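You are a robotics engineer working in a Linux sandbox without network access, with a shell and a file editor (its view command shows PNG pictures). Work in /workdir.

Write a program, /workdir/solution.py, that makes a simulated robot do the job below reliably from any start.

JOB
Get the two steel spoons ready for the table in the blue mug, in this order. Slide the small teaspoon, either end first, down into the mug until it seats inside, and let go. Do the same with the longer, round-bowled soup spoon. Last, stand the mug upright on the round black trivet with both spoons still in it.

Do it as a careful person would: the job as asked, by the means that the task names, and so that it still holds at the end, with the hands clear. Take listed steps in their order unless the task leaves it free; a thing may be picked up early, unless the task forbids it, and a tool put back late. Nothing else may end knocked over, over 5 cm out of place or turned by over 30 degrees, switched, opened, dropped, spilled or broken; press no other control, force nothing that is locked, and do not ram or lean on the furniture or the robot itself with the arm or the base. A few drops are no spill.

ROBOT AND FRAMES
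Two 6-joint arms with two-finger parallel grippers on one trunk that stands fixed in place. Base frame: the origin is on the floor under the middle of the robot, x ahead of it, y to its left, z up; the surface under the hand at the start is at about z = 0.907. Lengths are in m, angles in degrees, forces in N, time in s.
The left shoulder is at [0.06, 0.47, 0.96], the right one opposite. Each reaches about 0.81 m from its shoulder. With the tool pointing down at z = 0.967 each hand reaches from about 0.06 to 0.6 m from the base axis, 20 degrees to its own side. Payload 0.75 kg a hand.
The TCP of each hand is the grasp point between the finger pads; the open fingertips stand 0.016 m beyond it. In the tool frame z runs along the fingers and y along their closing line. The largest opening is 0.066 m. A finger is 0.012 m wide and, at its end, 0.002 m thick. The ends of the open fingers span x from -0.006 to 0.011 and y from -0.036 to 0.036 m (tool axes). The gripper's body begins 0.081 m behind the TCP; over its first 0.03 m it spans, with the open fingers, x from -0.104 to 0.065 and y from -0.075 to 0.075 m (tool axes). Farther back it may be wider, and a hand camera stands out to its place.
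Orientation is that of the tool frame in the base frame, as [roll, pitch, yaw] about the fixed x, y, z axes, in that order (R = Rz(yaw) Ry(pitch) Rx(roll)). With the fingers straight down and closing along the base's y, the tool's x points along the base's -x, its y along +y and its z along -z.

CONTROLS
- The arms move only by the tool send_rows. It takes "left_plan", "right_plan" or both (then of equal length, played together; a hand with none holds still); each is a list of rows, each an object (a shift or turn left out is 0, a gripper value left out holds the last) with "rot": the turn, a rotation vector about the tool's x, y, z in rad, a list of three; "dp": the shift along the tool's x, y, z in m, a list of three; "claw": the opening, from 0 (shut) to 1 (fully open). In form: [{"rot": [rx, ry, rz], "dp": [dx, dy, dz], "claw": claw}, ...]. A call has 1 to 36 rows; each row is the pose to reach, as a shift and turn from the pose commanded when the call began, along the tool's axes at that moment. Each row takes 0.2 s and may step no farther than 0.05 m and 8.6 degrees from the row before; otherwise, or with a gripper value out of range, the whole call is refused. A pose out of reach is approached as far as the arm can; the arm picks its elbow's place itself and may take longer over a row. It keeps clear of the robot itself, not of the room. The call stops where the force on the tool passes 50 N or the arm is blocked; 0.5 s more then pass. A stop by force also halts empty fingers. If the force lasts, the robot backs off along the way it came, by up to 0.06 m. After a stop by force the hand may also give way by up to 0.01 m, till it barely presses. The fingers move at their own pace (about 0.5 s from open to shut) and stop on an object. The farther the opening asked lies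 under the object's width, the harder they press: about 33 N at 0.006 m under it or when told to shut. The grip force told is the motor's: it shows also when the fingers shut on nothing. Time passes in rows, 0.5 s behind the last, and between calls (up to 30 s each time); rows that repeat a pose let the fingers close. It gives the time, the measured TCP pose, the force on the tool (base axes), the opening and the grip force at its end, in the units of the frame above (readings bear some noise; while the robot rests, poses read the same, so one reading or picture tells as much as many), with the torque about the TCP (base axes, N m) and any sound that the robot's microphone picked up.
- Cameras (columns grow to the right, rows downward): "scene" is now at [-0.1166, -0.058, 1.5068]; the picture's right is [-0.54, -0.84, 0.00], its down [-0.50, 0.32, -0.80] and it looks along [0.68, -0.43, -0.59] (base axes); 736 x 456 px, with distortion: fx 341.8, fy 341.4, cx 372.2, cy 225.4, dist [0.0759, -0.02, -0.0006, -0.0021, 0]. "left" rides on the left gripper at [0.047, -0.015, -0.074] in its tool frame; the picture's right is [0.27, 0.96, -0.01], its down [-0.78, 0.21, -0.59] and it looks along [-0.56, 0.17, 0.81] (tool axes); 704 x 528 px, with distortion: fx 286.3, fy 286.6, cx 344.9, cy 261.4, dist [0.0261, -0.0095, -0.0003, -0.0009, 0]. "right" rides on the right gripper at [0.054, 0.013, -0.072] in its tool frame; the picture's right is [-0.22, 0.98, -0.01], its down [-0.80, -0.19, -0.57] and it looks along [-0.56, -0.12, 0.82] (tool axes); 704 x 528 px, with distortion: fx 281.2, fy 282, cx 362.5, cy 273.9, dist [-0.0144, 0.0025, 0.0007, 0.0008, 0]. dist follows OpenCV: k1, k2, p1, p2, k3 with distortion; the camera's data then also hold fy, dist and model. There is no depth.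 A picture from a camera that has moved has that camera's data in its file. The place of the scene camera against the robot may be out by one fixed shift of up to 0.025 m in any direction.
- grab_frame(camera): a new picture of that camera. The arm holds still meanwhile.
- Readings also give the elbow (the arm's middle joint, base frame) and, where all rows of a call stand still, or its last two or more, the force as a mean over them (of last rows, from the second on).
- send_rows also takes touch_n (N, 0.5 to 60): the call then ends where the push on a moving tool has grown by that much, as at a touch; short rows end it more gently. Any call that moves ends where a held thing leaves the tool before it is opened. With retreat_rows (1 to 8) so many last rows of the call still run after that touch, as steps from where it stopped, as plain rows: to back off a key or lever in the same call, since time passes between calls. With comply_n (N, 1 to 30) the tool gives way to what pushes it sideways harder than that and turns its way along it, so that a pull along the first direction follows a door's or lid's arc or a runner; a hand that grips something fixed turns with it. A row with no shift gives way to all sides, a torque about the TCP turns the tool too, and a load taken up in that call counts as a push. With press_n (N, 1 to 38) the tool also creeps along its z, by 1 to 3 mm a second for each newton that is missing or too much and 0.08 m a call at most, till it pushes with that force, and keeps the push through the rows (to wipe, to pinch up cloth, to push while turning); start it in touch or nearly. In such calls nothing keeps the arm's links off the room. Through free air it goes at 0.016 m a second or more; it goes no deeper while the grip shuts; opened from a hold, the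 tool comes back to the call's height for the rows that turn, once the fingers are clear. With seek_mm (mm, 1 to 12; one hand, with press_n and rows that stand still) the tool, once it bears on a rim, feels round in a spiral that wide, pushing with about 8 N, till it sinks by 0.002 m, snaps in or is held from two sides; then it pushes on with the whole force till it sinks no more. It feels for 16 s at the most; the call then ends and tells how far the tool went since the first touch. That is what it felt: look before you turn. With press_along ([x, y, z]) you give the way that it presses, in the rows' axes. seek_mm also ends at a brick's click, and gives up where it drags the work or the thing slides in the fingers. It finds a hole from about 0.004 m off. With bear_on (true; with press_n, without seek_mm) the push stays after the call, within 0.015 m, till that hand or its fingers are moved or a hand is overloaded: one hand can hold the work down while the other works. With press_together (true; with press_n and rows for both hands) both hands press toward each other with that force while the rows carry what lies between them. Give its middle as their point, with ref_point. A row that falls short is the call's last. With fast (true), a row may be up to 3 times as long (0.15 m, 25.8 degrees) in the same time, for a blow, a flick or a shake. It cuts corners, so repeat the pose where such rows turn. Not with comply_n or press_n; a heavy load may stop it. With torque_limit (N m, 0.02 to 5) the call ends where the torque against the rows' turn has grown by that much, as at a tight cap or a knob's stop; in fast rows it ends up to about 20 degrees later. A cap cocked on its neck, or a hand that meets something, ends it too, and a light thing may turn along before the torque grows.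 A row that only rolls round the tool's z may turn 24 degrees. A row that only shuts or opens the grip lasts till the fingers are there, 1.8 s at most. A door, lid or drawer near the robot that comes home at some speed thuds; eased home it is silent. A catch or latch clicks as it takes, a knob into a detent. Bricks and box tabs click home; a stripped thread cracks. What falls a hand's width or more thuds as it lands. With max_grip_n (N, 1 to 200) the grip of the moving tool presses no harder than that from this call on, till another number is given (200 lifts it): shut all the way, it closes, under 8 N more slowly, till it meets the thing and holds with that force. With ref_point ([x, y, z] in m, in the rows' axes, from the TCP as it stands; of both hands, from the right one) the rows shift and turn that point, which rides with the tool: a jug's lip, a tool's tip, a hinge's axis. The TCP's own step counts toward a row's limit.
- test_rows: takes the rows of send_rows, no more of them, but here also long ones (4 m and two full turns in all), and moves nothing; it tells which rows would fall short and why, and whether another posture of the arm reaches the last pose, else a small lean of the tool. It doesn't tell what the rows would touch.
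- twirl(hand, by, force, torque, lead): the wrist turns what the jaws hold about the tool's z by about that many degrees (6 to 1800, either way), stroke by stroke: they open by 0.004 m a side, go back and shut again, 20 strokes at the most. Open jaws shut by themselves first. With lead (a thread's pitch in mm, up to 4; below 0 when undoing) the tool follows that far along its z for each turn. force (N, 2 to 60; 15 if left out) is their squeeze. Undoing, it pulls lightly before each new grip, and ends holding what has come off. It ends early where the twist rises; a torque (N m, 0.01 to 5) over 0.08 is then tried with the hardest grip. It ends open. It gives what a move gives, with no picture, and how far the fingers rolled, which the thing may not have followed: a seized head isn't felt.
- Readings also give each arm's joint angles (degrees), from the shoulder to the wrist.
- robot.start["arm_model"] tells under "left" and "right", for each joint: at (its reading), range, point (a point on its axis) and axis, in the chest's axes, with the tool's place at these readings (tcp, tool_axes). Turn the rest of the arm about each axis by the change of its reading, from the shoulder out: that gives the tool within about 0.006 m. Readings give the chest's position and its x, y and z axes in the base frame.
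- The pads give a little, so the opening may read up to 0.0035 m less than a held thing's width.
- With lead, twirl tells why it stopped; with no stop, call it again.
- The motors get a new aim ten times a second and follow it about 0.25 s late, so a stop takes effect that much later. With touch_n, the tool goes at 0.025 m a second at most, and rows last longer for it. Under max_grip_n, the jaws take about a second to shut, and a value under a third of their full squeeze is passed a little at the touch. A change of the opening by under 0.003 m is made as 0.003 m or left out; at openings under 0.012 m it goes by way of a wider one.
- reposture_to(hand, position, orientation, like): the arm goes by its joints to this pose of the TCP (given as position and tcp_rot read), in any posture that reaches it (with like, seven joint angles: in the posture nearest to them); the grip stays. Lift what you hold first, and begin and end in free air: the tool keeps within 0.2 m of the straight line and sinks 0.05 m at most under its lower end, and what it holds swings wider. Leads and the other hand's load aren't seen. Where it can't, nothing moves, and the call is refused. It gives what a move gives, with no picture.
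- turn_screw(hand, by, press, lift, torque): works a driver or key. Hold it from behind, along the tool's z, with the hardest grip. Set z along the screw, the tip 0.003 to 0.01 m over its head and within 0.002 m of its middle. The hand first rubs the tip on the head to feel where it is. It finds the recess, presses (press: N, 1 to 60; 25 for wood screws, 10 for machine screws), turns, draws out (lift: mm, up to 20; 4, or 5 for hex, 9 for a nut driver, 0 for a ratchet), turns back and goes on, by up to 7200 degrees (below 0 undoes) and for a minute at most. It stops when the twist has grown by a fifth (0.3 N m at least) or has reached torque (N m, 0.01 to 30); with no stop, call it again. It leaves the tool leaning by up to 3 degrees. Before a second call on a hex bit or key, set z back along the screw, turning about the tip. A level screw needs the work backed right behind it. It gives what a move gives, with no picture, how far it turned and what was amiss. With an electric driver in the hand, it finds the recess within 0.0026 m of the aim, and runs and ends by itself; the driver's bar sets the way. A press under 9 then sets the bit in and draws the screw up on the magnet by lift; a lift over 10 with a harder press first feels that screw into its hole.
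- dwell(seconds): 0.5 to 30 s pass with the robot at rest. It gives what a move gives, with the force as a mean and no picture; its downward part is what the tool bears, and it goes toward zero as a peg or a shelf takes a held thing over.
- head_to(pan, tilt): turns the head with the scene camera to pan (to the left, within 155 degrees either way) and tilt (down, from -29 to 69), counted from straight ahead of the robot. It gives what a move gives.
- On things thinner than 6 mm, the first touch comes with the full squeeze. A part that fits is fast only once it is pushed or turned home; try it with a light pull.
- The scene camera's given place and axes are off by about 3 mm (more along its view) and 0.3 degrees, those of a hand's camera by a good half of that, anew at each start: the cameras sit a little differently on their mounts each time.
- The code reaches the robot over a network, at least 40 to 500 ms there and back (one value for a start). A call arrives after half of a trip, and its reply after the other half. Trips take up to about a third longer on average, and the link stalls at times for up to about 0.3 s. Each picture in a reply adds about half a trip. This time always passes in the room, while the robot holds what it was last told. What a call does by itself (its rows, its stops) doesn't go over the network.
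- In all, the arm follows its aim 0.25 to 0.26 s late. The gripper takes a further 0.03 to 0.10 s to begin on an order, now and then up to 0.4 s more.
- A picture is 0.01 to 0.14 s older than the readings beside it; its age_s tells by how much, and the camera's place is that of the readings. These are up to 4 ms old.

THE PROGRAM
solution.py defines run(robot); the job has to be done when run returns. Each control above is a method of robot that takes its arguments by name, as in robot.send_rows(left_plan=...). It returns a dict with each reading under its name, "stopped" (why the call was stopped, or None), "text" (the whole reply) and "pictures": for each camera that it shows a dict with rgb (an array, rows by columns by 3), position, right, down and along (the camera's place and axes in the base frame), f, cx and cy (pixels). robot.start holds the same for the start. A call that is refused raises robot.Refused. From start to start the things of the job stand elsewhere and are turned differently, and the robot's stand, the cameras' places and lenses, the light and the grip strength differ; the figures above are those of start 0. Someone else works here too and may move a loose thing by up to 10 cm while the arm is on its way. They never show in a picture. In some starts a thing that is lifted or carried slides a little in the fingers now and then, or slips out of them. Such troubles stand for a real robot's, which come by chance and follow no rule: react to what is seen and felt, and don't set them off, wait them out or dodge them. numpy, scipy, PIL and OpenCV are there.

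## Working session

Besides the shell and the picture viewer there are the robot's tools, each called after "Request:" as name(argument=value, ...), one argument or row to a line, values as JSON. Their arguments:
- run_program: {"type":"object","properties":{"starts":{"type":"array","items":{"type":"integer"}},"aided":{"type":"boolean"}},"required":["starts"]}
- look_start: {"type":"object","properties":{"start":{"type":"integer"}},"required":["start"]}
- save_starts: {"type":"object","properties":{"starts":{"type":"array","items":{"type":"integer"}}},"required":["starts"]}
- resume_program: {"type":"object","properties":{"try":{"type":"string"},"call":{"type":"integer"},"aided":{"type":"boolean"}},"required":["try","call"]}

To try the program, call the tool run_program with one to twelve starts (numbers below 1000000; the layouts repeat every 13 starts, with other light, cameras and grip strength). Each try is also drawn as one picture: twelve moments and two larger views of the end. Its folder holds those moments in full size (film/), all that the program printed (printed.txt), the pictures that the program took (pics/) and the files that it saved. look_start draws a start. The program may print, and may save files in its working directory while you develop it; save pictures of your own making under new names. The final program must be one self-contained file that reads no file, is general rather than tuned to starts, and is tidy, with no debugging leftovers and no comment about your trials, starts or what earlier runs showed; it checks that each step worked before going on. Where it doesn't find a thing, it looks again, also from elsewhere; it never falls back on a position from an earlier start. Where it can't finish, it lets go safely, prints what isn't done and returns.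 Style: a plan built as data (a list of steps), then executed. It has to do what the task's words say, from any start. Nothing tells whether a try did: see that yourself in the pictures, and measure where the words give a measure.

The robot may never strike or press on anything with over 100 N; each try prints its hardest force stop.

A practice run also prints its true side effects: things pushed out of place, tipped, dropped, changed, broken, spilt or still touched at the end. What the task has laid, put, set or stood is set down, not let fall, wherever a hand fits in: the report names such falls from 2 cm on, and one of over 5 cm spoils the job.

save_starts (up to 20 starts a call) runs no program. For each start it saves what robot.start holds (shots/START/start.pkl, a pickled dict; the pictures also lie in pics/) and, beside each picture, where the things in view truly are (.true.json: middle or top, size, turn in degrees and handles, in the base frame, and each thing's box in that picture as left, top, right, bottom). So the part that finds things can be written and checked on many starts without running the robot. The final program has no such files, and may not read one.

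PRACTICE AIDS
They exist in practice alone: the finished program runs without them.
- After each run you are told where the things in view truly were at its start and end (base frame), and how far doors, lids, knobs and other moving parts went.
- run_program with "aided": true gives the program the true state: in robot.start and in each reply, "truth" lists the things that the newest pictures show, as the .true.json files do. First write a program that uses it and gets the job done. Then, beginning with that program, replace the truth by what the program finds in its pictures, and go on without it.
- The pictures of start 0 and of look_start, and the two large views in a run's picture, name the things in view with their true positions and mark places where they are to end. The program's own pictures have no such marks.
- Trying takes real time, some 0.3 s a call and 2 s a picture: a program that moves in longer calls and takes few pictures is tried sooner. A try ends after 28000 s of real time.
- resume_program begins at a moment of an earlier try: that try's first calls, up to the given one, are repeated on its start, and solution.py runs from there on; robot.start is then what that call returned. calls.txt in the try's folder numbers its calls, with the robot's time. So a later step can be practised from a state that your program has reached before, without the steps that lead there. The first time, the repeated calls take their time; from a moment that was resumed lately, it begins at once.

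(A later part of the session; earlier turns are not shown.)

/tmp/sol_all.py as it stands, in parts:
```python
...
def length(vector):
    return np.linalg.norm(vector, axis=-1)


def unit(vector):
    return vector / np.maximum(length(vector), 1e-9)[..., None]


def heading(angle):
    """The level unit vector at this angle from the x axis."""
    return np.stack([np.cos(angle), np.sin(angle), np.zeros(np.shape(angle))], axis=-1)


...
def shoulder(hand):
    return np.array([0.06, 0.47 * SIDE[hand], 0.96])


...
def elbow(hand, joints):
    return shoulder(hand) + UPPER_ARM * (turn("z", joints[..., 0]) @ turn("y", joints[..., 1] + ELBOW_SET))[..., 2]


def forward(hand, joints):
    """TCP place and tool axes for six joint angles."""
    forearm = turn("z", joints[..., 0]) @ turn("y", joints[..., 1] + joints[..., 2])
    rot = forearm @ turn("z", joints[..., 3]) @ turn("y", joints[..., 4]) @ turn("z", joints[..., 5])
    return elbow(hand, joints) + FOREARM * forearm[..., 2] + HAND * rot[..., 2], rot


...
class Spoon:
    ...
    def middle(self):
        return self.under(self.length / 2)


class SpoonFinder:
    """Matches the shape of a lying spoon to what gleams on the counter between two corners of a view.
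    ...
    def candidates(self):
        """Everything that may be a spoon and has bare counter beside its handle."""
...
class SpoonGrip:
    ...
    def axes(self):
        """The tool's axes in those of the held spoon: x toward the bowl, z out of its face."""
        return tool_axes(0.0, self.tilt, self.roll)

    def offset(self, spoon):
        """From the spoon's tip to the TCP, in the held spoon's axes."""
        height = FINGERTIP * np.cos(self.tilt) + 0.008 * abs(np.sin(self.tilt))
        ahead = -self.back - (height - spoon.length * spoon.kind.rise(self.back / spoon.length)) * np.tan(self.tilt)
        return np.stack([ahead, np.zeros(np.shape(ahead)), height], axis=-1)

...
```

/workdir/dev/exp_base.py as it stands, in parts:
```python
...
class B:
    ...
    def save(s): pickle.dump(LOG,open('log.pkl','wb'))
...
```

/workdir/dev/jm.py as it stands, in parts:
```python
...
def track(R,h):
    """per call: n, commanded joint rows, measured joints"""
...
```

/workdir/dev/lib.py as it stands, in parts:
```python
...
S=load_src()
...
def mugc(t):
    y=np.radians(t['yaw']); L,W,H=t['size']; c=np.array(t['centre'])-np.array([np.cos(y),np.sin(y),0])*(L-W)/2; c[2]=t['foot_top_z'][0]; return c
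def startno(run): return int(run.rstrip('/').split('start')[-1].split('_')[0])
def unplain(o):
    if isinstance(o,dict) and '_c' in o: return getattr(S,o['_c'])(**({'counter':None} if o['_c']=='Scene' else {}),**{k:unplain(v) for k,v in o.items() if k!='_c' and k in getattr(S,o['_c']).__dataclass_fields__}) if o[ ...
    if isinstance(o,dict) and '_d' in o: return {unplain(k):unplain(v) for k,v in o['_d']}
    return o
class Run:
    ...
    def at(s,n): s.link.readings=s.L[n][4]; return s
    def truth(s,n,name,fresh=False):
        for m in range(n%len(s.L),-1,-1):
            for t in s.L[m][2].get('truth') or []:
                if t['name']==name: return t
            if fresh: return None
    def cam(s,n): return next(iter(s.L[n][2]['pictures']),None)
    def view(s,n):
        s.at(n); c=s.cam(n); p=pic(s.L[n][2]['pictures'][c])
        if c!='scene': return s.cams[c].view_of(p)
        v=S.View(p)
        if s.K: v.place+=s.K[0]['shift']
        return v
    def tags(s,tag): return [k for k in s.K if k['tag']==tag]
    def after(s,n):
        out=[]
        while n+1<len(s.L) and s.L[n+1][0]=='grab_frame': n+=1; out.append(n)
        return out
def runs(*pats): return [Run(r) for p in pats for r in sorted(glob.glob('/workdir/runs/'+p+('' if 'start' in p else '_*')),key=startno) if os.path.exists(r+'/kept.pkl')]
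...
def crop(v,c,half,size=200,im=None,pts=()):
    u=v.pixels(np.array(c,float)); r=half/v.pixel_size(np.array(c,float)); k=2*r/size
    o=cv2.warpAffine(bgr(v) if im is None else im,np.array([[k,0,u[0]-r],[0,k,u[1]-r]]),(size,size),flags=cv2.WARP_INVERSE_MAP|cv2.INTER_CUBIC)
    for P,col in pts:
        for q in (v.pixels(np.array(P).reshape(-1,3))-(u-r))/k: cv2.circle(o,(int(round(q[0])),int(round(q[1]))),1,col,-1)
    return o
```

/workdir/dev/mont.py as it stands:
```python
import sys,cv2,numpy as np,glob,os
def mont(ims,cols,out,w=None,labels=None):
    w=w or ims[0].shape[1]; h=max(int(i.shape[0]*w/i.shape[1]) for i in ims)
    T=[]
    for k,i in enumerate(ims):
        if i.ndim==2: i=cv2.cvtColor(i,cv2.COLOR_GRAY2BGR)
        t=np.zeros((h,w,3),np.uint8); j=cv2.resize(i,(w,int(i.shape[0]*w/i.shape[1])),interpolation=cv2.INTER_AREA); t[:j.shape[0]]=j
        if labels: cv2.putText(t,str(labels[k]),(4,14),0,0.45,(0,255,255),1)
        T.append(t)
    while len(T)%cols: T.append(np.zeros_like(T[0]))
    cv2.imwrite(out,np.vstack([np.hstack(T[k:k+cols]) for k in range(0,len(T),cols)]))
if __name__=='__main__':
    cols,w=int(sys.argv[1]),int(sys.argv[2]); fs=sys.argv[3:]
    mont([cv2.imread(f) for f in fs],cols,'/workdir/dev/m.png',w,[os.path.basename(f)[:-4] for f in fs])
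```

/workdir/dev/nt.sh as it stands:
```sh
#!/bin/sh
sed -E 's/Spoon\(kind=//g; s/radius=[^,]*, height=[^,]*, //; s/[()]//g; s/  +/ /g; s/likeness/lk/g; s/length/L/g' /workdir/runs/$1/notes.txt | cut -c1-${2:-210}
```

```bash
cd /workdir/dev; cat > lag.py <<'E'
from jm import *
rows=[]
for R in [Run(r) for r in sorted(glob.glob('/workdir/runs/01[289]_*'))]:
    for h in S.SIDE:
        T=track(R,h)
        for a,e in zip(T,T[1:]):
            if e['stop'] or a['stop']: continue
            w=e['w']; q=e['qm']; p,rot=S.forward(h,q); sh=S.shoulder(h)
            load=2 if ('carry_mug' in w) else 0
            contact=('sink' in w or 'ease' in w or 'lower_into' in w or 'set_jaws' in w)
            rows.append(np.r_[int(R.name[:3]),startno(R.name),h=='left',e['n'],load,contact,S.length((p-sh)[:2]),S.length((p-0.2*rot[:,2]-sh)[:2]),S.length((S.elbow(h,q)-sh)[:2]),len(e['qc'])-1,np.degrees(q),np.degrees(e['qc'][-1]-e['qc'][max(0,len(e['qc'])-6)]),np.degrees(q-a['qm']),np.degrees(q-e['qc'][-1]),np.degrees(a['qm']-a['qc'][-1])])
np.save('/tmp/lag.npy',np.array(rows)); print(len(rows))
E
python3 lag.py; python3 -c "import matplotlib; print(matplotlib.__version__)"
```

```text
Traceback (most recent call last):
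  File "/workdir/dev/lag.py", line 3, in <module>
    for R in [Run(r) for r in sorted(glob.glob('/workdir/runs/01[289]_*'))]:
              ~~~^^^
  File "/workdir/dev/lib.py", line 35, in __init__
    s.dir=run if run.startswith('/') else '/workdir/runs/'+run; s.name=os.path.basename(s.dir); s.L=load(s.dir)
                                                                                                    ~~~~^^^^^^^
  File "/workdir/dev/lib.py", line 14, in load
    L=pickle.load(open(run+'/log.pkl','rb')); files={c:sorted(glob.glob(f'{run}/pics/*_{c}.png'),key=lambda f:int(os.path.basename(f).split('_')[0])) for c in('left','right','scene')}
                  ~~~~^^^^^^^^^^^^^^^^^^^^^
FileNotFoundError: [Errno 2] No such file or directory: '/workdir/runs/012_start9/log.pkl'
Traceback (most recent call last):
  File "<string>", line 1, in <module>
    import matplotlib; print(matplotlib.__version__)
    ^^^^^^^^^^^^^^^^^
ModuleNotFoundError: No module named 'matplotlib'
```

```bash
cd /workdir/dev; sed -i "s|glob.glob('/workdir/runs/01\[289\]_\*'))\]|glob.glob('/workdir/runs/01[289]_*')) if os.path.exists(r+'/log.pkl')]|" lag.py; python3 lag.py
cat > plot.py <<'E'
import numpy as np, cv2
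def scatter(sets,xr,yr,title='',W=500,H=340):
    im=np.full((H,W,3),255,np.uint8)
    fx=lambda x:(40+(np.asarray(x)-xr[0])/(xr[1]-xr[0])*(W-50)); fy=lambda y:(H-20-(np.asarray(y)-yr[0])/(yr[1]-yr[0])*(H-40))
    for v in np.linspace(*xr,6): cv2.line(im,(int(fx(v)),20),(int(fx(v)),H-20),(225,)*3); cv2.putText(im,f'{v:.3g}',(int(fx(v))-12,H-5),0,0.35,(0,0,0))
    for v in np.linspace(*yr,6): cv2.line(im,(40,int(fy(v))),(W-10,int(fy(v))),(225,)*3); cv2.putText(im,f'{v:.3g}',(2,int(fy(v))+4),0,0.35,(0,0,0))
    for x,y,c in sets:
        for a,b in zip(fx(x),fy(y)): cv2.circle(im,(int(a),int(b)),1,c,-1)
    cv2.putText(im,title,(45,14),0,0.45,(0,0,0)); return im
E
python3 - <<'E'
import numpy as np, cv2
from plot import scatter
D=np.load('/tmp/lag.npy'); load,contact,rt,rw,re,nr=D[:,4:10].T; q,dc,dm,err,e0=[D[:,10+6*i:16+6*i] for i in range(5)]
ims=[]
for j,x,xr,yr in ((1,rw,(0,.6),(-2,8)),(2,rw-re,(0,.35),(-3,4)),(4,rt-rw,(-.1,.2),(-3,3)),(0,rw,(0,.6),(-3,3))):
    s=[]
    for sg,ld,c in ((1,0,(255,0,0)),(-1,0,(0,0,255)),(1,2,(0,160,0)),(-1,2,(0,0,0))):
        m=(contact==0)&(load==ld)&(sg*dm[:,j]>0.6)&(sg*dc[:,j]>0.3); s.append((x[m],err[m,j],c))
    ims.append(scatter(s,xr,yr,f'joint {j}: blue +, red -, mug: green +, black -'))
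cv2.imwrite('/tmp/a.png',np.vstack([np.hstack(ims[:2]),np.hstack(ims[2:])]))
E
```

```text
5918
```

View /tmp/a.png

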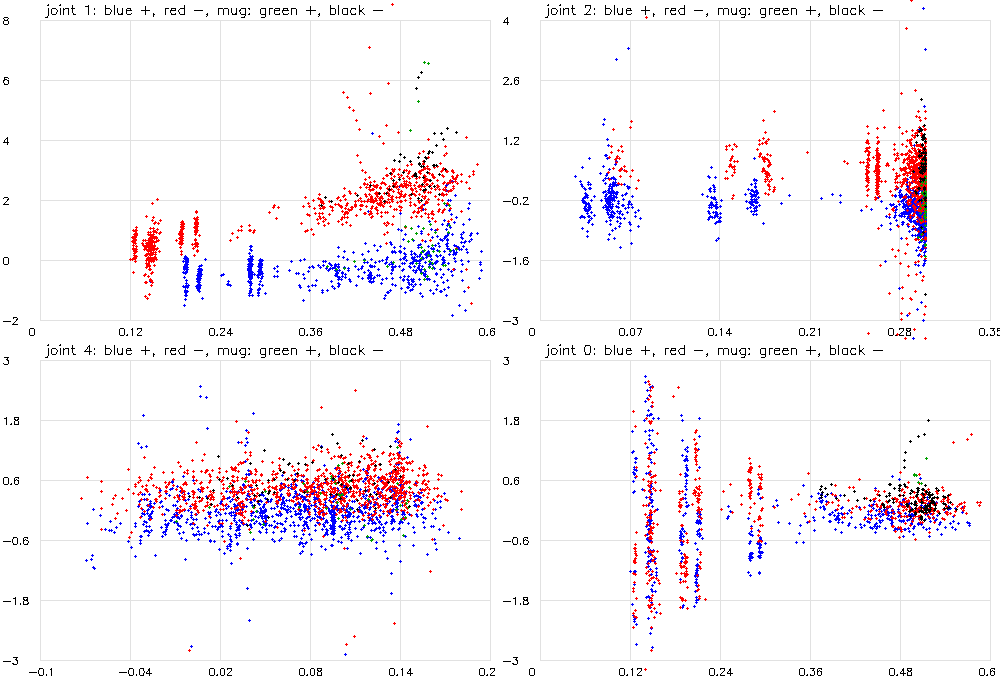

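```bash
cd /workdir/dev; python3 - <<'E'
import numpy as np
np.set_printoptions(precision=2,suppress=True,linewidth=200)
D=np.load('/tmp/lag.npy'); load,contact,rt,rw,re,nr=D[:,4:10].T; q,dc,dm,err,e0=[D[:,10+6*i:16+6*i] for i in range(5)]
m=err[:,1]>4.3
for k in sorted(set(map(tuple,D[m,:3]))):
    mm=m&(D[:,:3]==k).all(1); print(k,D[mm,3].astype(int)[:20],err[mm,1][:20])
print()
# per run and hand: lifting lag / reach, lowering lag / reach
for k in sorted(set(map(tuple,D[:,:3]))):
    r=(D[:,:3]==k).all(1)&(contact==0)&(rw>0.36)
    f=lambda sg,ld:(lambda m:'%5.1f±%.1f(%d)'%(np.median(err[m,1]/rw[m]),np.std(err[m,1]/rw[m]),m.sum()) if m.any() else '      -    ')(r&(load==ld)&(sg*dm[:,1]>0.5)&(sg*dc[:,1]>0.2))
    print(np.array(k).astype(int),f(-1,0),f(1,0),'mug',f(-1,2),f(1,2))
E
```

```text
(np.float64(12.0), np.float64(7.0), np.float64(1.0)) [103] [4.39]
(np.float64(12.0), np.float64(11.0), np.float64(1.0)) [79] [4.52]
(np.float64(12.0), np.float64(12.0), np.float64(0.0)) [250 251] [4.42 4.7 ]
(np.float64(18.0), np.float64(6.0), np.float64(0.0)) [299] [4.39]
(np.float64(18.0), np.float64(9.0), np.float64(0.0)) [188 191 192 193 196 197 221 222 248 249 252 253 256 257 258 263 264 265 266 267] [ 8.91  5.9   5.4   4.94  4.5   4.43 12.   12.02  5.06  8.52  9.03  9.06  7.09  6.03  5.05  4.75  5.69  5.56  5.27  4.74]

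[12  0  0]   5.0±0.3(3)  -0.2±0.1(5) mug       -           -    
[12  0  1]       -           -     mug       -           -    
[12  1  0]   5.0±0.5(8)   0.3±1.5(6) mug       -           -    
[12  1  1]   4.5±0.4(9)  -1.4±1.9(5) mug       -           -    
[12  2  0]   4.2±1.2(11)  -0.7±1.2(11) mug       -           -    
[12  2  1]   4.4±1.1(13)  -0.7±1.3(15) mug       -           -    
[12  3  0]   4.7±0.8(10)  -0.2±0.3(9) mug       -           -    
[12  3  1]   4.6±0.6(12)  -0.8±1.1(8) mug       -           -    
[12  4  0]   4.9±0.7(2)  -1.0±0.3(4) mug       -           -    
[12  4  1]   4.3±1.1(10)   0.3±0.8(5) mug       -           -    
[12  5  0]   4.3±0.7(5)  -0.2±0.6(7) mug       -           -    
[12  5  1]   4.6±0.4(6)  -0.1±0.7(9) mug       -           -    
[12  6  0]   4.7±0.8(8)   0.6±0.6(5) mug       -           -    
[12  6  1]   5.9±2.7(6)   0.8±0.9(5) mug       -           -    
[12  7  0]   5.7±0.9(10)   0.5±1.1(10) mug       -           -    
[12  7  1]   4.7±3.2(6)  -0.5±2.3(4) mug       -           -    
[12  8  0]       -       0.2±0.5(5) mug       -           -    
[12  8  1]   3.6±0.7(15)  -0.9±1.2(12) mug       -           -    
[12 11  0]   3.8±0.4(6)  -1.2±0.6(10) mug       -           -    
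[12 11  1]   5.5±0.5(10)   0.5±0.8(5) mug       -           -    
[12 12  0]   5.2±1.3(6)   0.9±1.8(13) mug       -           -    
[12 12  1]   5.2±0.4(12)   0.1±0.7(10) mug       -           -    
[18  0  0]   5.0±0.5(13)  -0.2±0.3(9) mug   5.0±0.2(3)  -0.6±0.3(5)
[18  0  1]       -           -     mug       -           -    
[18  2  0]   4.4±0.5(15)  -0.6±1.9(10) mug   6.5±0.3(4)   0.1±0.0(1)
[18  2  1]   5.7±0.3(7)   0.7±0.5(4) mug   6.2±0.5(4)   1.2±0.0(1)
[18  5  0]   4.1±0.4(6)  -0.8±0.6(11) mug   6.0±0.3(2)   0.3±0.4(4)
[18  5  1]   5.0±0.5(15)   0.4±1.3(10) mug       -           -    
[18  6  0]   6.1±0.4(10)   1.7±0.6(7) mug   8.0±0.5(4)   2.8±0.7(4)
[18  6  1]   2.4±1.0(10)  -1.8±1.7(9) mug       -           -    
[18  8  0]   4.3±0.3(12)  -0.7±0.4(5) mug   5.7±0.3(3)  -0.3±0.4(3)
[18  8  1]   5.8±1.2(15)   1.1±0.9(23) mug       -           -    
[18  9  0]   8.7±5.7(26)   2.0±6.0(13) mug  11.4±3.3(5)  10.5±4.8(5)
[18  9  1]   3.0±0.4(4)  -0.8±0.8(13) mug   4.5±0.3(6)  -1.3±0.0(1)
[18 10  0]   3.2±2.9(9)  -1.0±5.7(13) mug   4.7±0.6(2)  -0.4±0.4(4)
[18 10  1]   5.1±0.2(7)   2.3±2.5(2) mug       -           -    
[18 12  0]       -           -     mug       -           -    
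[18 12  1]   4.2±0.7(38)  -0.8±1.2(31) mug       -           -    
[19 12  0]   3.4±0.3(10)  -1.4±0.7(13) mug   5.3±0.4(5)  -0.6±0.3(3)
[19 12  1]   3.4±0.6(11)  -0.9±1.0(9) mug       -           -    
[19 27  0]   5.1±0.6(14)   1.5±1.5(4) mug   6.9±0.4(9)   1.4±0.7(2)
[19 27  1]   3.8±0.3(12)  -1.3±0.2(3) mug   5.6±0.3(5)       -    
[19 29  0]   5.0±0.8(13)   0.1±0.4(9) mug   6.0±0.0(1)   0.6±0.4(4)
[19 29  1]   4.7±0.4(13)  -0.7±0.2(7) mug       -           -    
[19 30  0]   4.3±0.4(3)  -1.1±0.5(2) mug   4.9±0.6(6)  -0.3±0.2(2)
[19 30  1]   5.2±0.4(10)  -0.5±0.6(4) mug       -           -    
[19 31  0]       -           -     mug       -           -    
[19 31  1]   3.8±0.7(24)  -1.2±1.5(33) mug       -           -    
[19 33  0]   5.2±0.7(11)   0.2±0.8(6) mug   7.3±0.0(1)   1.7±0.5(5)
[19 33  1]   5.2±0.6(14)   0.2±0.7(5) mug       -           -    
[19 34  0]       -           -     mug       -           -    
[19 34  1]   4.0±0.3(13)   0.1±1.0(4) mug       -           -    
[19 37  0]   5.6±0.2(9)   0.9±0.5(8) mug       -       1.9±0.4(4)
[19 37  1]   3.7±0.5(9)  -0.3±1.2(5) mug   7.7±0.0(1)   0.6±0.0(1)
```

```bash
cd /workdir/dev; cat > tq.py <<'E'
from jm import *
from plot import scatter
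def torques(h,q,F,T):
    p,rot=S.forward(h,q); P,Q=S.forward(h,q+1e-5*np.eye(6))
    return ((P-p)@F+Ro.from_matrix(Q@rot.T).as_rotvec()@T)/1e-5
if __name__=='__main__':
    rows=[]
    for R in [Run(r) for r in sorted(glob.glob('/workdir/runs/01[89]_*')) if os.path.exists(r+'/log.pkl')]:
        for h in S.SIDE:
            T=track(R,h)
            for e in T: e['tau']=torques(h,e['qm'],e['F'],e['T'])
            for a,e in zip(T,T[1:]):
                if e['stop'] or a['stop']: continue
                w=e['w']; q=e['qm']; p,rot=S.forward(h,q); sh=S.shoulder(h)
                load=2 if ('carry_mug' in w) else 0
                contact=('sink' in w or 'ease' in w or 'lower_into' in w or 'set_jaws' in w)
                rows.append(np.r_[int(R.name[:3]),startno(R.name),h=='left',e['n'],load,contact,S.length((p-sh)[:2]),S.length((p-0.2*rot[:,2]-sh)[:2]),(S.elbow(h,q)-sh)@S.heading(q[0]),len(e['qc'])-1,np.degrees(q),np.degrees(e['qc'][-1]-e['qc'][max(0,len(e['qc'])-6)]),np.degrees(q-a['qm']),np.degrees(q-e['qc'][-1]),np.degrees(a['qm']-a['qc'][-1]),e['tau'],a['tau']])
    np.save('/tmp/tq.npy',np.array(rows))
E
python3 tq.py; python3 - <<'E'
import numpy as np, cv2
from plot import scatter
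D=np.load('/tmp/tq.npy'); load,contact,rt,rw,re,nr=D[:,4:10].T; q,dc,dm,err,e0,tau,t0=[D[:,10+6*i:16+6*i] for i in range(7)]
ims=[]
for j,yr in ((1,(-6,6)),(2,(-4,4)),(4,(-1,1))):
    m=nr<5; x=(err-e0)[m,j]; y=(tau-t0)[m,j]; k=np.polyfit(x,y,1); print(j,k,np.degrees(k[0]),np.std(y-np.polyval(k,x)))
    ims.append(scatter([(x,y,(0,0,0))],(-4,4),yr,f'joint {j}: change of torque vs change of error',400,300))
for j,x,xr,yr in ((1,(rw+rt)/2,(0,.7),(-7,5)),(2,(rw+rt)/2-re,(0,.45),(-4,4)),(4,rt-rw,(-.1,.2),(-1,1))):
    s=[]
    for sg,ld,c in ((1,0,(255,0,0)),(-1,0,(0,0,255)),(1,2,(0,160,0)),(-1,2,(0,0,0))):
        m=(contact==0)&(load==ld)&(sg*dm[:,j]>0.6)&(sg*dc[:,j]>0.3); s.append((x[m],-tau[m,j],c))
    ims.append(scatter(s,xr,yr,f'joint {j} -tau: blue +, red -, mug green +, black -',400,300))
cv2.imwrite('/tmp/a.png',np.vstack([np.hstack(ims[:3]),np.hstack(ims[3:])]))
E
```

```text
1 [1.06711341 0.1369214 ] 61.141094666493736 2.2181993123193515
2 [3.55239649 0.08951659] 203.53732615247367 2.886377421421173
4 [-1.03834813  0.08718826] -59.49296531337421 2.1237620273374245
```

View /tmp/a.png

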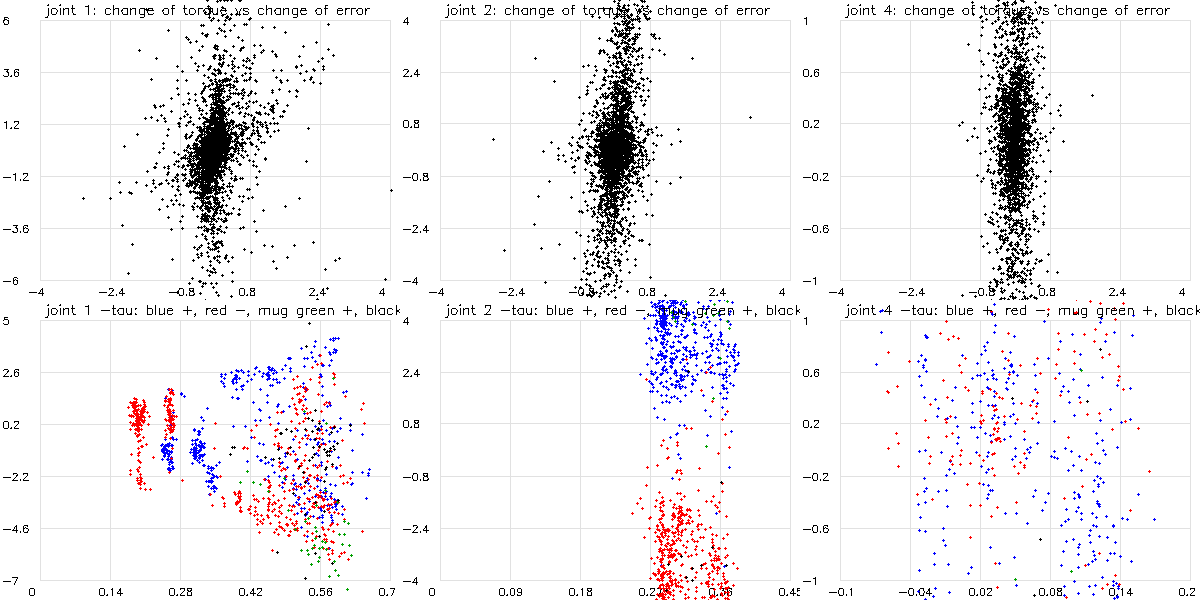

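```bash
cd /workdir/dev; python3 - <<'E'
from lib import *
R=Run('019_start34'); t=R.truth(-1,'teaspoon'); print(t); t0=R.truth(60,'teaspoon'); print(t0)
ims=[]
ns=[n for n in range(205,290) if n<len(R.L) and R.L[n][0]=='grab_frame']
for n in ns:
    v=R.view(n); o=crop(v,t['centre'],0.11,160); cv2.putText(o,f'{n}{R.cam(n)[0]}',(2,12),0,0.4,(0,255,255)); ims.append(o)
ims=ims[:24]; ims+= [0*ims[0]]*(-len(ims)%8)
cv2.imwrite('/tmp/a.png',np.vstack([np.hstack(ims[i:i+8]) for i in range(0,len(ims),8)]))
E
```

```text
{'name': 'teaspoon', 'centre': [0.451, -0.144, 0.918], 'size': [0.134, 0.028, 0.014], 'yaw': -68.0, 'tilt': 176, 'foot_top_z': [0.907, 0.928], 'handles': [[0.444, -0.127, 0.919]]}
{'name': 'teaspoon', 'centre': [0.551, 0.129, 0.917], 'size': [0.134, 0.028, 0.014], 'yaw': 83.0, 'tilt': 0, 'foot_top_z': [0.91, 0.923], 'handles': [[0.549, 0.11, 0.916]]}
```

View /tmp/a.png

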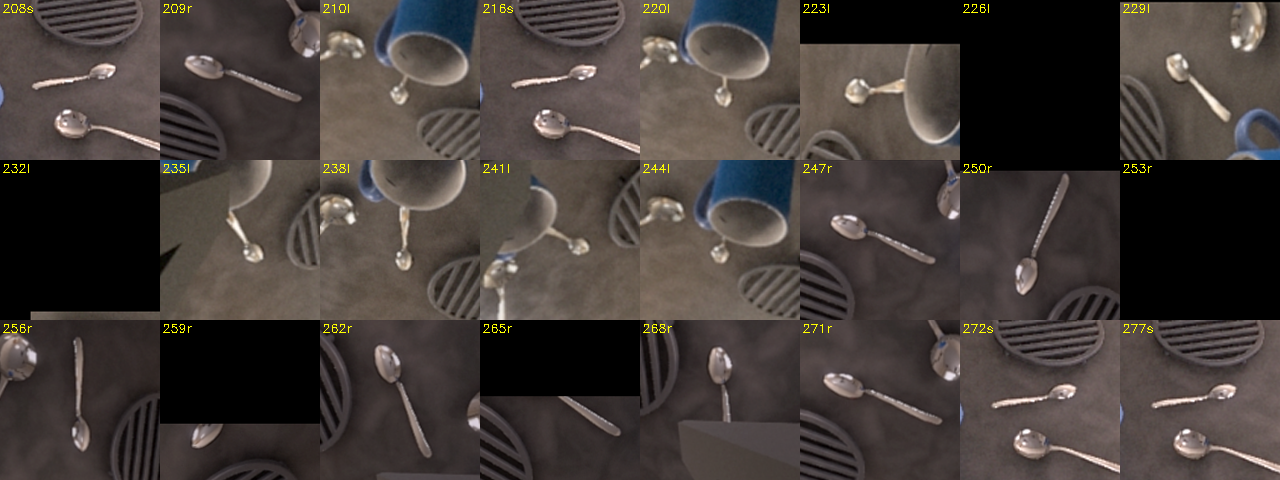

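```bash
cd /workdir/dev; ./nt.sh 019_start34 330 | tail -32 | cut -c1-330 | head -22; python3 - <<'E'
from lib import *
R=Run('019_start34'); lvl=R.K[0]['scene'].level; print(lvl,[k['scene'].level for k in R.tags('survey')])
for n in (208,209,229,247,250,256,262,271):
    v=R.view(n); c=S.SpoonFinder(v,lvl,S.WORK_LOW,S.WORK_HIGH,0.0018).candidates()
    print(n,[(s.kind.name[:3],s.middle[:2].round(2).tolist(),round(np.degrees(s.yaw)),round(float(s.length),3),round(float(s.likeness),2)) for s in c if s.likeness>0.45])
E
```

```text
294 STEP lay the teaspoon ready to hand
294 fetch 38.736 SpoonGriphand='right', back=0.087, tilt=0.785, roll=0.0, skew=-0.087
294 TROUBLE the teaspoon is out of reach
297 observe Mugfoot=[0.398, 0.030, 0.913], handle=4.276 [ 0.592 -0.173 0.931] [soup, tip=[ 0.375, -0.1 , 0.913], yaw=1.274, L=0.167, lk=0.779, teaspoon, tip=[ 0.547, -0.868, 0.913], yaw=-1.714, L=0.135, lk=0.673]
297 STEP seat the teaspoon in the mug
297 grip 49.486 SpoonGriphand='right', back=0.099, tilt=0.698, roll=0.0, skew=-0.087
297 TROUBLE no grip gets the teaspoon from where it lies into the mug
300 observe Mugfoot=[0.398, 0.030, 0.913], handle=4.276 [ 0.592 -0.173 0.931] [soup, tip=[ 0.375, -0.1 , 0.913], yaw=1.274, L=0.167, lk=0.778, teaspoon, tip=[ 0.548, -0.868, 0.913], yaw=-1.714, L=0.129, lk=0.667]
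300 STEP seat the teaspoon in the mug
300 grip 49.505 SpoonGriphand='right', back=0.090, tilt=0.698, roll=0.0, skew=-0.087
300 TROUBLE no grip gets the teaspoon from where it lies into the mug
303 observe Mugfoot=[0.398, 0.030, 0.913], handle=4.276 [ 0.592 -0.173 0.931] [soup, tip=[ 0.375, -0.099, 0.913], yaw=1.272, L=0.167, lk=0.778, teaspoon, tip=[ 0.547, -0.868, 0.913], yaw=-1.713, L=0.133, lk=0.673]
303 STEP seat the teaspoon in the mug
303 grip 49.744 SpoonGriphand='right', back=0.093, tilt=0.698, roll=0.0, skew=-0.087
303 TROUBLE no grip gets the teaspoon from where it lies into the mug
306 observe Mugfoot=[0.398, 0.030, 0.913], handle=4.276 [ 0.592 -0.173 0.931] [soup, tip=[ 0.375, -0.099, 0.913], yaw=1.277, L=0.167, lk=0.779, teaspoon, tip=[ 0.547, -0.867, 0.913], yaw=-1.717, L=0.132, lk=0.675]
306 STEP seat the teaspoon in the mug
306 grip 49.347 SpoonGriphand='right', back=0.092, tilt=0.698, roll=0.0, skew=-0.087
306 TROUBLE no grip gets the teaspoon from where it lies into the mug
309 observe Mugfoot=[0.398, 0.030, 0.913], handle=4.276 [ 0.592 -0.173 0.931] [soup, tip=[ 0.375, -0.1 , 0.913], yaw=1.273, L=0.167, lk=0.778, teaspoon, tip=[ 0.545, -0.867, 0.913], yaw=-1.722, L=0.138, lk=0.703]
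309 STEP seat the teaspoon in the mug
309 grip 49.312 SpoonGriphand='right', back=0.097, tilt=0.698, roll=0.0, skew=-0.087
0.9145854742940883 [np.float64(0.9145854742940883), np.float64(0.9136092759704646)]
208 [('tea', [0.36, -0.17], 74, 0.15, 0.65), ('tea', [0.34, -0.2], -122, 0.129, 0.54), ('sou', [0.35, -0.18], 72, 0.166, 0.77)]
209 [('tea', [0.44, -0.14], -82, 0.147, 0.53)]
229 [('tea', [0.45, -0.13], -75, 0.14, 0.5)]
247 [('tea', [0.44, -0.14], -79, 0.153, 0.59), ('sou', [0.44, -0.14], -80, 0.159, 0.51)]
250 [('tea', [0.45, -0.14], -75, 0.146, 0.65), ('tea', [0.44, -0.14], 116, 0.145, 0.49), ('sou', [0.44, -0.13], -79, 0.163, 0.56)]
256 [('tea', [0.45, -0.14], -79, 0.139, 0.52), ('tea', [0.35, -0.18], 73, 0.153, 0.65), ('tea', [0.28, -0.1], -93, 0.125, 0.51), ('tea', [0.33, -0.21], -115, 0.125, 0.54), ('sou', [0.34, -0.19], 74, 0.171, 0.84)]
262 [('tea', [0.44, -0.14], -77, 0.143, 0.55), ('tea', [0.35, -0.17], 71, 0.15, 0.56), ('tea', [0.44, -0.14], 117, 0.14, 0.45), ('sou', [0.43, -0.13], -81, 0.176, 0.48)]
271 [('tea', [0.44, -0.14], -81, 0.147, 0.54)]
```

```bash
cd /workdir/dev; cat > ih.py <<'E'
from lib import *
def cases(*pats):
    out=[]
    for R in runs(*pats):
        for k in R.tags('over'):
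            spoon,grip,lean,slant=k['more']; n=k['n']; h=grip.hand
            for hh,a in R.arms.items(): a.offsets=k['offsets'][hh]
            ob=[o for o in R.tags('observe') if o['n']<n][-1]
            before={R.cam(m):R.view(m) for m in range(ob['n']-2,ob['n']+1)}; mugs=ob['more'][0]
            now={R.cam(m):R.view(m) for m in R.after(n)}
            if not now: continue
            m=n
            while R.L[m][0]!='grab_frame': m-=1
            while R.L[m][0]=='grab_frame': m-=1
            high={R.cam(i):R.view(i) for i in R.after(m)}; ph=R.at(m).arms[h].pose
            t=R.truth(R.after(n)[-1],spoon.kind.name); tm=R.truth(R.after(n)[-1],'mug'); c=np.array(t['centre']); d=S.unit(c-np.array(t['handles'][0]))
            p,rot=R.at(n).arms[h].pose
            out.append(dict(name=f"{R.name[1:3]}.{R.name[9:]}.{n}",h=h,spoon=spoon,grip=grip,before=before,mugs=mugs,now=now,high=high,pose=(p,rot),ph=ph,mug=k['scene'].mug,tmug=mugc(tm),t=t,w=R.arms[h].opening,
               bowl=c+d*t['size'][0]*(0.5-spoon.kind.bowl_length/2),mug0=mugc(R.truth(ob['n'],'mug'))))
    return out
def expected(c,pose=None):
    sp,g=c['spoon'],c['grip']; p,rot=pose or c['pose']
    return p+rot@((sp.length*np.array([-sp.kind.bowl_length/2,0,0.05])-g.offset(sp))@g.axes)
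if __name__=='__main__':
    C=cases('018','019'); ims=[]
    for c in C:
        e=expected(c); ax=c['pose'][1]@c['grip'].axes.T
        print(c['name'],c['spoon'].kind.name[:3],'w%.1f'%(c['w']*1000),'true-exp rel mug (spoon axes)',(((c['bowl']-c['tmug'])-(e-c['mug'].foot))@ax*1000).round(),list(c['now']))
        for cam,v in c['now'].items():
            sh=c['mugs'][cam].foot-c['mug0']+c['tmug']-c['mug'].foot
            o=crop(v,e+sh,0.08,128,pts=[(e+sh,(0,0,255))]); cv2.putText(o,c['name']+cam[0],(2,10),0,0.33,(0,255,255)); ims.append(o)
    ims+= [0*ims[0]]*(-len(ims)%10)
    cv2.imwrite('/tmp/a.png',np.vstack([np.hstack(ims[i:i+10]) for i in range(0,len(ims),10)]))
E
python3 ih.py
```

```text
18.0.104 tea w6.8 true-exp rel mug (spoon axes) [2. 4. 3.] ['scene', 'left']
18.0.159 sou w7.5 true-exp rel mug (spoon axes) [-4.  3.  5.] ['scene', 'left']
18.2.165 tea w6.4 true-exp rel mug (spoon axes) [ 4. -1. -6.] ['scene', 'right']
18.2.261 sou w8.0 true-exp rel mug (spoon axes) [-1. -2.  3.] ['scene', 'left']
18.5.149 tea w7.1 true-exp rel mug (spoon axes) [-1.  1. -1.] ['scene', 'right']
18.5.291 sou w8.5 true-exp rel mug (spoon axes) [ 1. -3.  5.] ['scene', 'left']
18.6.197 tea w6.3 true-exp rel mug (spoon axes) [ 1. -4.  3.] ['scene', 'right']
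18.6.256 sou w8.8 true-exp rel mug (spoon axes) [ 1. -1. -1.] ['scene', 'left']
18.8.257 tea w6.8 true-exp rel mug (spoon axes) [-3.  0.  5.] ['scene', 'right']
18.8.316 sou w7.4 true-exp rel mug (spoon axes) [-4. -6. -0.] ['scene', 'left']
18.9.193 tea w6.0 true-exp rel mug (spoon axes) [-2. -2. -4.] ['scene', 'left']
18.9.260 sou w8.2 true-exp rel mug (spoon axes) [-21.  -3. -16.] ['scene', 'left']
18.10.95 tea w6.6 true-exp rel mug (spoon axes) [-1.  3. -2.] ['scene', 'right']
18.10.189 sou w7.6 true-exp rel mug (spoon axes) [-3. -2. -1.] ['scene', 'left']
19.27.151 tea w6.7 true-exp rel mug (spoon axes) [  0.   6. -13.] ['scene', 'right']
19.27.228 sou w9.0 true-exp rel mug (spoon axes) [1. 8. 3.] ['scene', 'left']
19.29.155 tea w7.0 true-exp rel mug (spoon axes) [2. 8. 4.] ['scene', 'right']
19.29.237 sou w8.2 true-exp rel mug (spoon axes) [-8.  3.  6.] ['scene', 'left']
19.30.104 tea w6.5 true-exp rel mug (spoon axes) [-3.  2.  4.] ['scene', 'right']
19.30.173 sou w7.7 true-exp rel mug (spoon axes) [2. 2. 0.] ['scene', 'left']
19.33.160 tea w6.0 true-exp rel mug (spoon axes) [ 3. -4.  6.] ['scene', 'right']
19.33.222 sou w7.3 true-exp rel mug (spoon axes) [-12.   1.  -8.] ['scene', 'left']
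19.34.169 tea w6.6 true-exp rel mug (spoon axes) [-10.   6. -32.] ['scene', 'right']
19.37.135 tea w7.5 true-exp rel mug (spoon axes) [-4.  5. -3.] ['scene', 'right']
19.37.212 sou w8.3 true-exp rel mug (spoon axes) [3. 2. 3.] ['scene', 'left']
```

View /tmp/a.png

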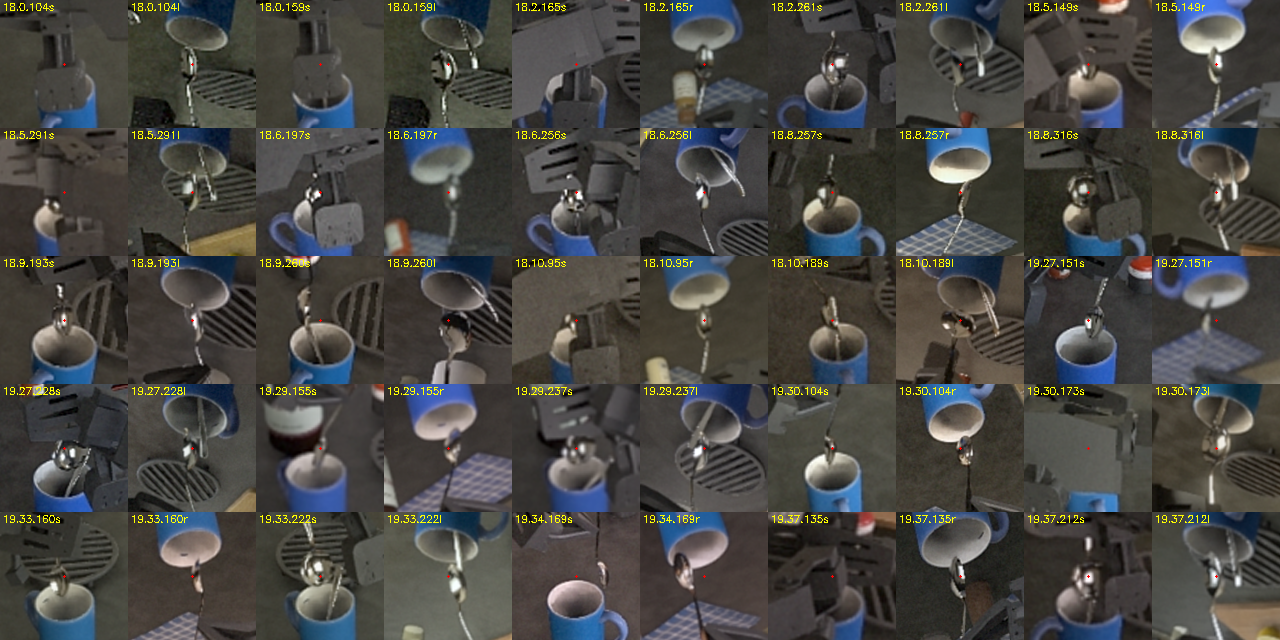

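```bash
cd /workdir/dev; cat > eo.py <<'E'
from lib import *
what=sys.argv[1]
for R in [Run(r) for p in sys.argv[2:] for r in sorted(glob.glob(f'/workdir/runs/{p}*'),key=startno)]:
    seq=[]
    for n,(nm,kw,r,w,rd) in enumerate(R.L):
        if nm!='send_rows': continue
        h='left' if 'left_plan' in kw else 'right'
        if what+'/sink' in w: seq.append((n,'e' if 'ease' in w else 's',np.array(rd[h+'_position'])*1000,rd[h+'_contact_force'][2]))
        elif seq:
            seq.append((n,'J',np.array(rd[h+'_position'])*1000,rd[h+'_contact_force'][2])); k=sum(s[1]=='s' for s in seq); p0=seq[k-1][2]; q=np.degrees(R.at(n).arms[h].joints)
            print(f"{R.name[1:3]}.{R.name[9:]}.{n} q{q[1]:.0f},{q[2]:.0f} d{S.length((seq[-1][2]-p0)[:2]):.0f}",' '.join(f"{s[1]}{s[2][2]-p0[2]:.1f}({s[3]:.0f})" for s in seq[max(k-4,0):])); seq=[]
E
python3 eo.py pick_up 019
```

```text
19.12.92 q40,56 d1 s2.8(6) s0.2(9) s0.1(9) s0.0(17) e0.0(11) e0.0(7) e0.2(-1) e0.2(-1) e0.3(-2) e0.3(3) J0.7(7)
19.12.131 q44,49 d1 s4.2(6) s2.0(7) s0.2(9) s0.0(15) e0.0(15) e0.0(8) e0.1(3) e0.1(-4) e0.3(-4) e0.3(-2) J0.3(1)
19.12.184 q34,64 d0 s0.4(2) s-0.1(5) s-0.1(7) s0.0(10) e0.0(1) e0.5(-5) e1.9(-5) J1.9(0)
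19.12.272 q25,80 d1 s5.3(6) s1.9(7) s0.1(8) s0.0(17) e0.0(12) e0.0(10) e0.0(6) e0.2(-2) e0.5(-5) e0.2(-1) J-0.1(-0)
19.12.314 q31,71 d1 s5.3(6) s2.9(7) s0.2(8) s0.0(17) e0.0(13) e0.0(11) e0.0(7) e0.1(-0) e0.4(-1) e0.3(0) J0.3(0)
19.27.144 q21,91 d1 s3.3(4) s2.6(4) s0.5(5) s0.0(15) e0.0(13) e0.0(11) e0.1(6) e0.1(2) e0.1(-3) e2.3(-4) e2.3(1) J1.8(1)
19.27.219 q44,47 d0 s-0.2(4) s-0.1(4) s-0.1(6) s0.0(8) e0.0(-3) e2.4(-7) e2.4(-1) J2.4(0)
19.29.92 q16,101 d0 s5.5(7) s2.3(6) s0.2(9) s0.0(16) e0.0(12) e0.0(10) e0.1(6) e0.2(2) e0.3(-2) e1.1(-3) e0.3(3) J0.3(3)
19.29.150 q36,66 d1 s3.2(5) s0.6(6) s0.0(17) s0.0(20) e0.0(14) e0.1(10) e0.2(1) e0.2(-1) e0.8(-3) e0.0(0) J-0.2(4)
19.29.226 q29,76 d0 s2.8(5) s0.6(6) s0.1(10) s0.0(17) e0.0(14) e0.0(11) e0.1(5) e0.1(1) e0.7(-3) e-0.1(0) J-0.1(-0)
19.30.94 q15,102 d2 s4.2(6) s0.3(3) s-0.1(9) s0.0(13) e0.0(11) e0.0(9) e0.0(6) e0.0(2) e0.2(-2) e0.2(-2) e2.6(-3) e0.7(5) J1.2(2)
19.30.166 q-8,126 d1 s6.6(8) s3.6(7) s0.2(11) s0.0(18) e0.0(18) e0.0(12) e0.1(7) e0.2(0) e0.5(-3) e0.4(0) J0.2(-0)
19.31.94 q57,38 d3 s1.7(11) s1.5(11) s0.2(10) s0.0(13) e0.0(9) e0.1(6) e0.3(4) e0.4(1) e0.4(3) J0.2(6)
19.31.147 q30,72 d1 s5.1(6) s2.6(7) s0.0(12) s0.0(18) e0.0(15) e0.0(11) e0.1(6) e0.3(1) e0.3(4) J0.2(5)
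19.31.218 q22,87 d1 s3.8(6) s1.4(6) s0.1(11) s0.0(17) e0.0(18) e0.0(11) e0.0(8) e0.1(4) e-0.2(-1) e1.3(-3) e0.0(2) J-0.1(3)
19.31.253 q21,87 d1 s4.4(6) s0.8(7) s0.1(10) s0.0(17) e0.0(15) e0.1(12) e0.1(9) e0.1(4) e0.4(-2) e0.3(-1) J0.3(-0)
19.31.297 q39,62 d1 s3.1(6) s0.5(7) s0.1(11) s0.0(15) e0.0(13) e0.0(7) e0.0(5) e0.1(-1) e0.1(-2) e1.0(-4) e0.1(2) J0.0(0)
19.31.337 q35,75 d4 s0.3(8) s0.3(10) s0.2(11) s0.0(14) e-0.1(9) e-0.2(6) e-0.1(6) e-0.1(3) e0.1(1) e0.1(1) e0.3(1) e0.2(4) J0.2(3)
19.31.376 q35,75 d2 s0.4(5) s0.0(8) s0.1(9) s0.0(10) e0.0(8) e-0.2(5) e-0.1(3) e-0.1(4) e-0.1(1) e0.0(0) e-0.2(1) e1.9(-1) e-0.1(3) J0.5(5)
19.31.419 q37,71 d3 s0.5(6) s0.4(6) s0.1(11) s0.0(10) e0.0(8) e0.0(4) e0.0(3) e0.0(2) e0.1(-0) e0.4(1) e0.3(4) J0.1(1)
19.31.466 q36,73 d2 s0.3(7) s0.0(8) s-0.2(11) s0.0(10) e0.0(9) e-0.2(7) e-0.2(6) e-0.1(3) e0.0(2) e0.0(-0) e0.2(-0) e0.2(1) J0.2(1)
19.33.93 q8,108 d3 s5.0(7) s2.0(6) s0.1(11) s0.0(17) e0.0(16) e0.0(10) e0.0(8) e0.1(2) e0.0(-2) e0.2(-3) e3.3(-2) e0.1(5) J0.2(3)
19.33.154 q33,71 d1 s2.0(4) s0.0(6) s0.0(13) s0.0(15) e0.0(10) e0.1(4) e0.1(1) e0.1(-0) e0.7(-6) e3.0(-3) J3.0(0)
19.33.214 q10,104 d1 s6.7(7) s3.2(7) s0.2(8) s0.0(15) e0.0(12) e0.0(9) e0.0(5) e0.5(-3) e0.4(1) J0.3(2)
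19.34.94 q49,40 d0 s4.3(7) s1.6(6) s-0.1(16) s0.0(18) e0.0(14) e0.0(13) e0.0(9) e0.1(-3) e-0.2(-5) e0.6(-3) e-0.3(0) J-0.2(4)
19.34.157 q30,74 d1 s0.2(2) s-0.1(7) s-0.1(8) s0.0(12) e0.0(6) e0.0(2) e0.1(-3) e1.2(-6) e2.8(-5) J3.7(1)
19.37.127 q33,65 d3 s3.2(7) s0.8(7) s0.1(16) s0.0(20) e0.0(18) e0.0(13) e0.1(11) e0.1(2) e0.2(-2) e0.5(-5) e0.2(-1) J0.0(-1)
19.37.204 q13,98 d1 s5.6(6) s1.9(6) s0.2(11) s0.0(18) e0.0(16) e0.0(11) e0.1(8) e0.1(4) e0.2(-2) e1.6(-3) e0.0(4) J0.0(2)
```

```bash
cd /workdir/dev; python3 eo.py lower_into_mug 019; echo; python3 eo.py set_mug_down 018 019
```

```text
19.12.227 q26,77 d1 s2.0(9) s1.7(10) s1.3(11) s0.0(12) e0.0(9) e-0.1(5) e-0.2(5) e-0.7(4) e-0.7(2) e-0.8(-1) e-0.9(-1) e-0.5(-2) e-0.6(3) J-0.3(-1)
19.12.347 q28,73 d0 s0.1(9) s0.1(11) s0.1(13) s0.0(14) e-0.2(2) e-0.3(0) e-0.5(-1) e-0.8(-2) e-0.9(-2) e-0.9(-5) e-0.6(-4) e0.5(3) J0.8(-2)
19.27.183 q9,98 d1 s0.6(9) s0.5(12) s0.3(12) s0.0(15) e0.0(5) e0.1(2) e0.0(2) e0.1(-1) e0.0(-3) e0.2(-3) e0.2(3) J-2.2(2)
19.27.271 q35,74 d1 s-0.4(8) s-0.1(10) s0.0(10) s0.0(13) e-0.2(8) e-0.3(7) e-0.5(6) e-0.6(5) e-0.9(3) e-1.0(3) e-1.1(2) e-1.2(1) e-1.4(0) e-1.5(-1) e-1.6(-2) e-1.7(-2) e-1.8(-3) e-2.1(-4) e-1.0(-3) e0.7(2) J0.0(0)
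19.29.190 q21,87 d1 s0.8(10) s0.7(12) s0.4(13) s0.0(16) e-0.8(9) e-0.9(7) e-0.7(4) e-0.6(4) e-0.7(6) J-1.0(5)
19.29.267 q36,71 d2 s0.5(6) s0.3(9) s0.1(10) s0.0(11) e-2.8(6) e-6.1(3) e-7.6(1) e-7.8(1) e-7.2(0) e-4.9(4) J-5.7(0)
19.30.133 q26,78 d1 s0.6(9) s0.4(8) s0.2(10) s0.0(10) e0.1(5) e0.2(2) e0.5(1) e0.5(-0) J0.3(-2)
19.30.202 q29,79 d2 s5.6(10) s3.0(9) s0.2(10) s0.0(15) e0.0(10) e0.0(11) e0.0(8) e0.1(6) e0.1(2) e0.1(2) e0.2(1) e0.4(-2) e0.4(6) J-0.9(5)
19.33.183 q27,74 d1 s0.0(6) s0.0(7) s-0.1(8) s0.0(10) e-0.1(0) e-0.2(-2) e0.8(-5) e3.5(-3) J3.2(-4)
19.33.249 q15,92 d1 s4.6(9) s3.4(9) s3.1(10) s0.0(10) J-3.9(8)
19.34.198 q18,90 d1 s1.9(10) s1.4(11) s0.9(12) s0.0(13) e-0.4(8) e-1.1(6) e-1.1(4) e-0.7(2) e-1.0(5) J-9.4(3)
19.37.170 q40,65 d1 s-0.5(7) s-0.3(8) s-0.2(10) s0.0(12) e-0.2(8) e-0.3(7) e-0.4(6) e-0.4(5) e-0.6(2) e-0.9(1) e-1.1(-0) e-1.4(-1) e-1.2(-1) e-1.3(-0) e-1.7(-2) e-1.9(-3) e-1.9(-3) e-1.9(-3) e-2.0(-5) e-2.1(-5) e0.2(2) J0.3(-0)
19.37.250 q22,85 d1 s0.0(10) s0.1(10) s0.0(13) s0.0(14) e-0.1(7) e-0.2(6) e-0.2(4) e-0.2(4) e-0.4(3) e-0.4(1) e-0.4(-1) e-0.3(-2) e-0.2(-3) e0.0(-3) e-0.2(3) J-0.7(3)

18.0.222 q15,82 d1 s0.5(7) s0.0(14) s-0.2(16) s0.0(-4) J0.0(1)
18.2.117 q27,73 d7 s0.5(27) s0.2(31) s-0.2(35) s0.0(17) J-12.4(14)
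18.2.335 q33,55 d3 s1.5(15) s0.3(9) s0.1(18) s0.0(9) J-2.3(5)
18.5.359 q35,50 d1 s-5.2(14) s-5.3(16) s-5.3(18) s0.0(-12) J1.5(-9)
18.6.323 q42,44 d1 s-11.3(10) s-11.3(10) s-11.3(12) s0.0(-10) J4.4(-4)
18.8.392 q30,61 d2 s0.0(22) s-0.2(24) s-0.4(26) s0.0(-0) J-8.7(-2)
18.9.146 q33,64 d1 s0.4(18) s0.7(20) s0.6(23) s0.0(-0) J-3.2(-0)
18.9.323 q34,48 d23 s-0.4(22) s-0.4(23) s-0.5(24) s0.0(-12) J-0.1(-6)
18.9.370 q32,57 d0 s-0.2(15) s-0.2(16) s-0.2(19) s0.0(-13) J0.0(5)
18.10.259 q34,56 d1 s0.3(23) s0.2(27) s0.1(30) s0.0(4) J0.3(7)
19.12.399 q36,48 d1 s0.6(4) s0.0(11) s0.0(8) s0.0(14) e0.0(-1) e0.2(-8) e0.1(-14) e5.5(-14) e2.5(3) J2.2(-0)
19.27.103 q12,87 d0 s0.1(6) s0.1(9) s0.1(11) s0.0(14) e-0.1(-3) e2.5(-10) e-0.5(-7) J1.1(-5)
19.27.326 q23,70 d1 s1.3(5) s0.0(10) s-0.1(13) s0.0(16) e-0.2(0) e-0.3(-4) e-0.2(-6) e-0.3(-6) e0.0(-9) e0.3(2) J0.3(-5)
19.29.316 q44,40 d0 s0.0(9) s0.2(10) s0.2(11) s0.0(12) e1.6(-10) e0.0(-10) J1.8(-5)
19.30.254 q23,67 d0 s7.5(4) s2.3(4) s0.5(11) s0.0(15) e0.0(14) e0.0(5) e0.1(3) e0.1(-5) e1.3(-10) e0.9(-4) J0.9(-6)
19.33.298 q44,36 d3 s0.9(13) s0.3(13) s0.1(13) s0.0(15) e-0.4(-15) e0.1(-16) e0.0(-15) J0.3(-1)
19.37.300 q31,55 d0 s3.8(4) s1.1(7) s0.1(11) s0.0(14) e0.2(-6) e0.2(-13) e1.9(-14) e1.4(-10) J2.3(-2)
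```

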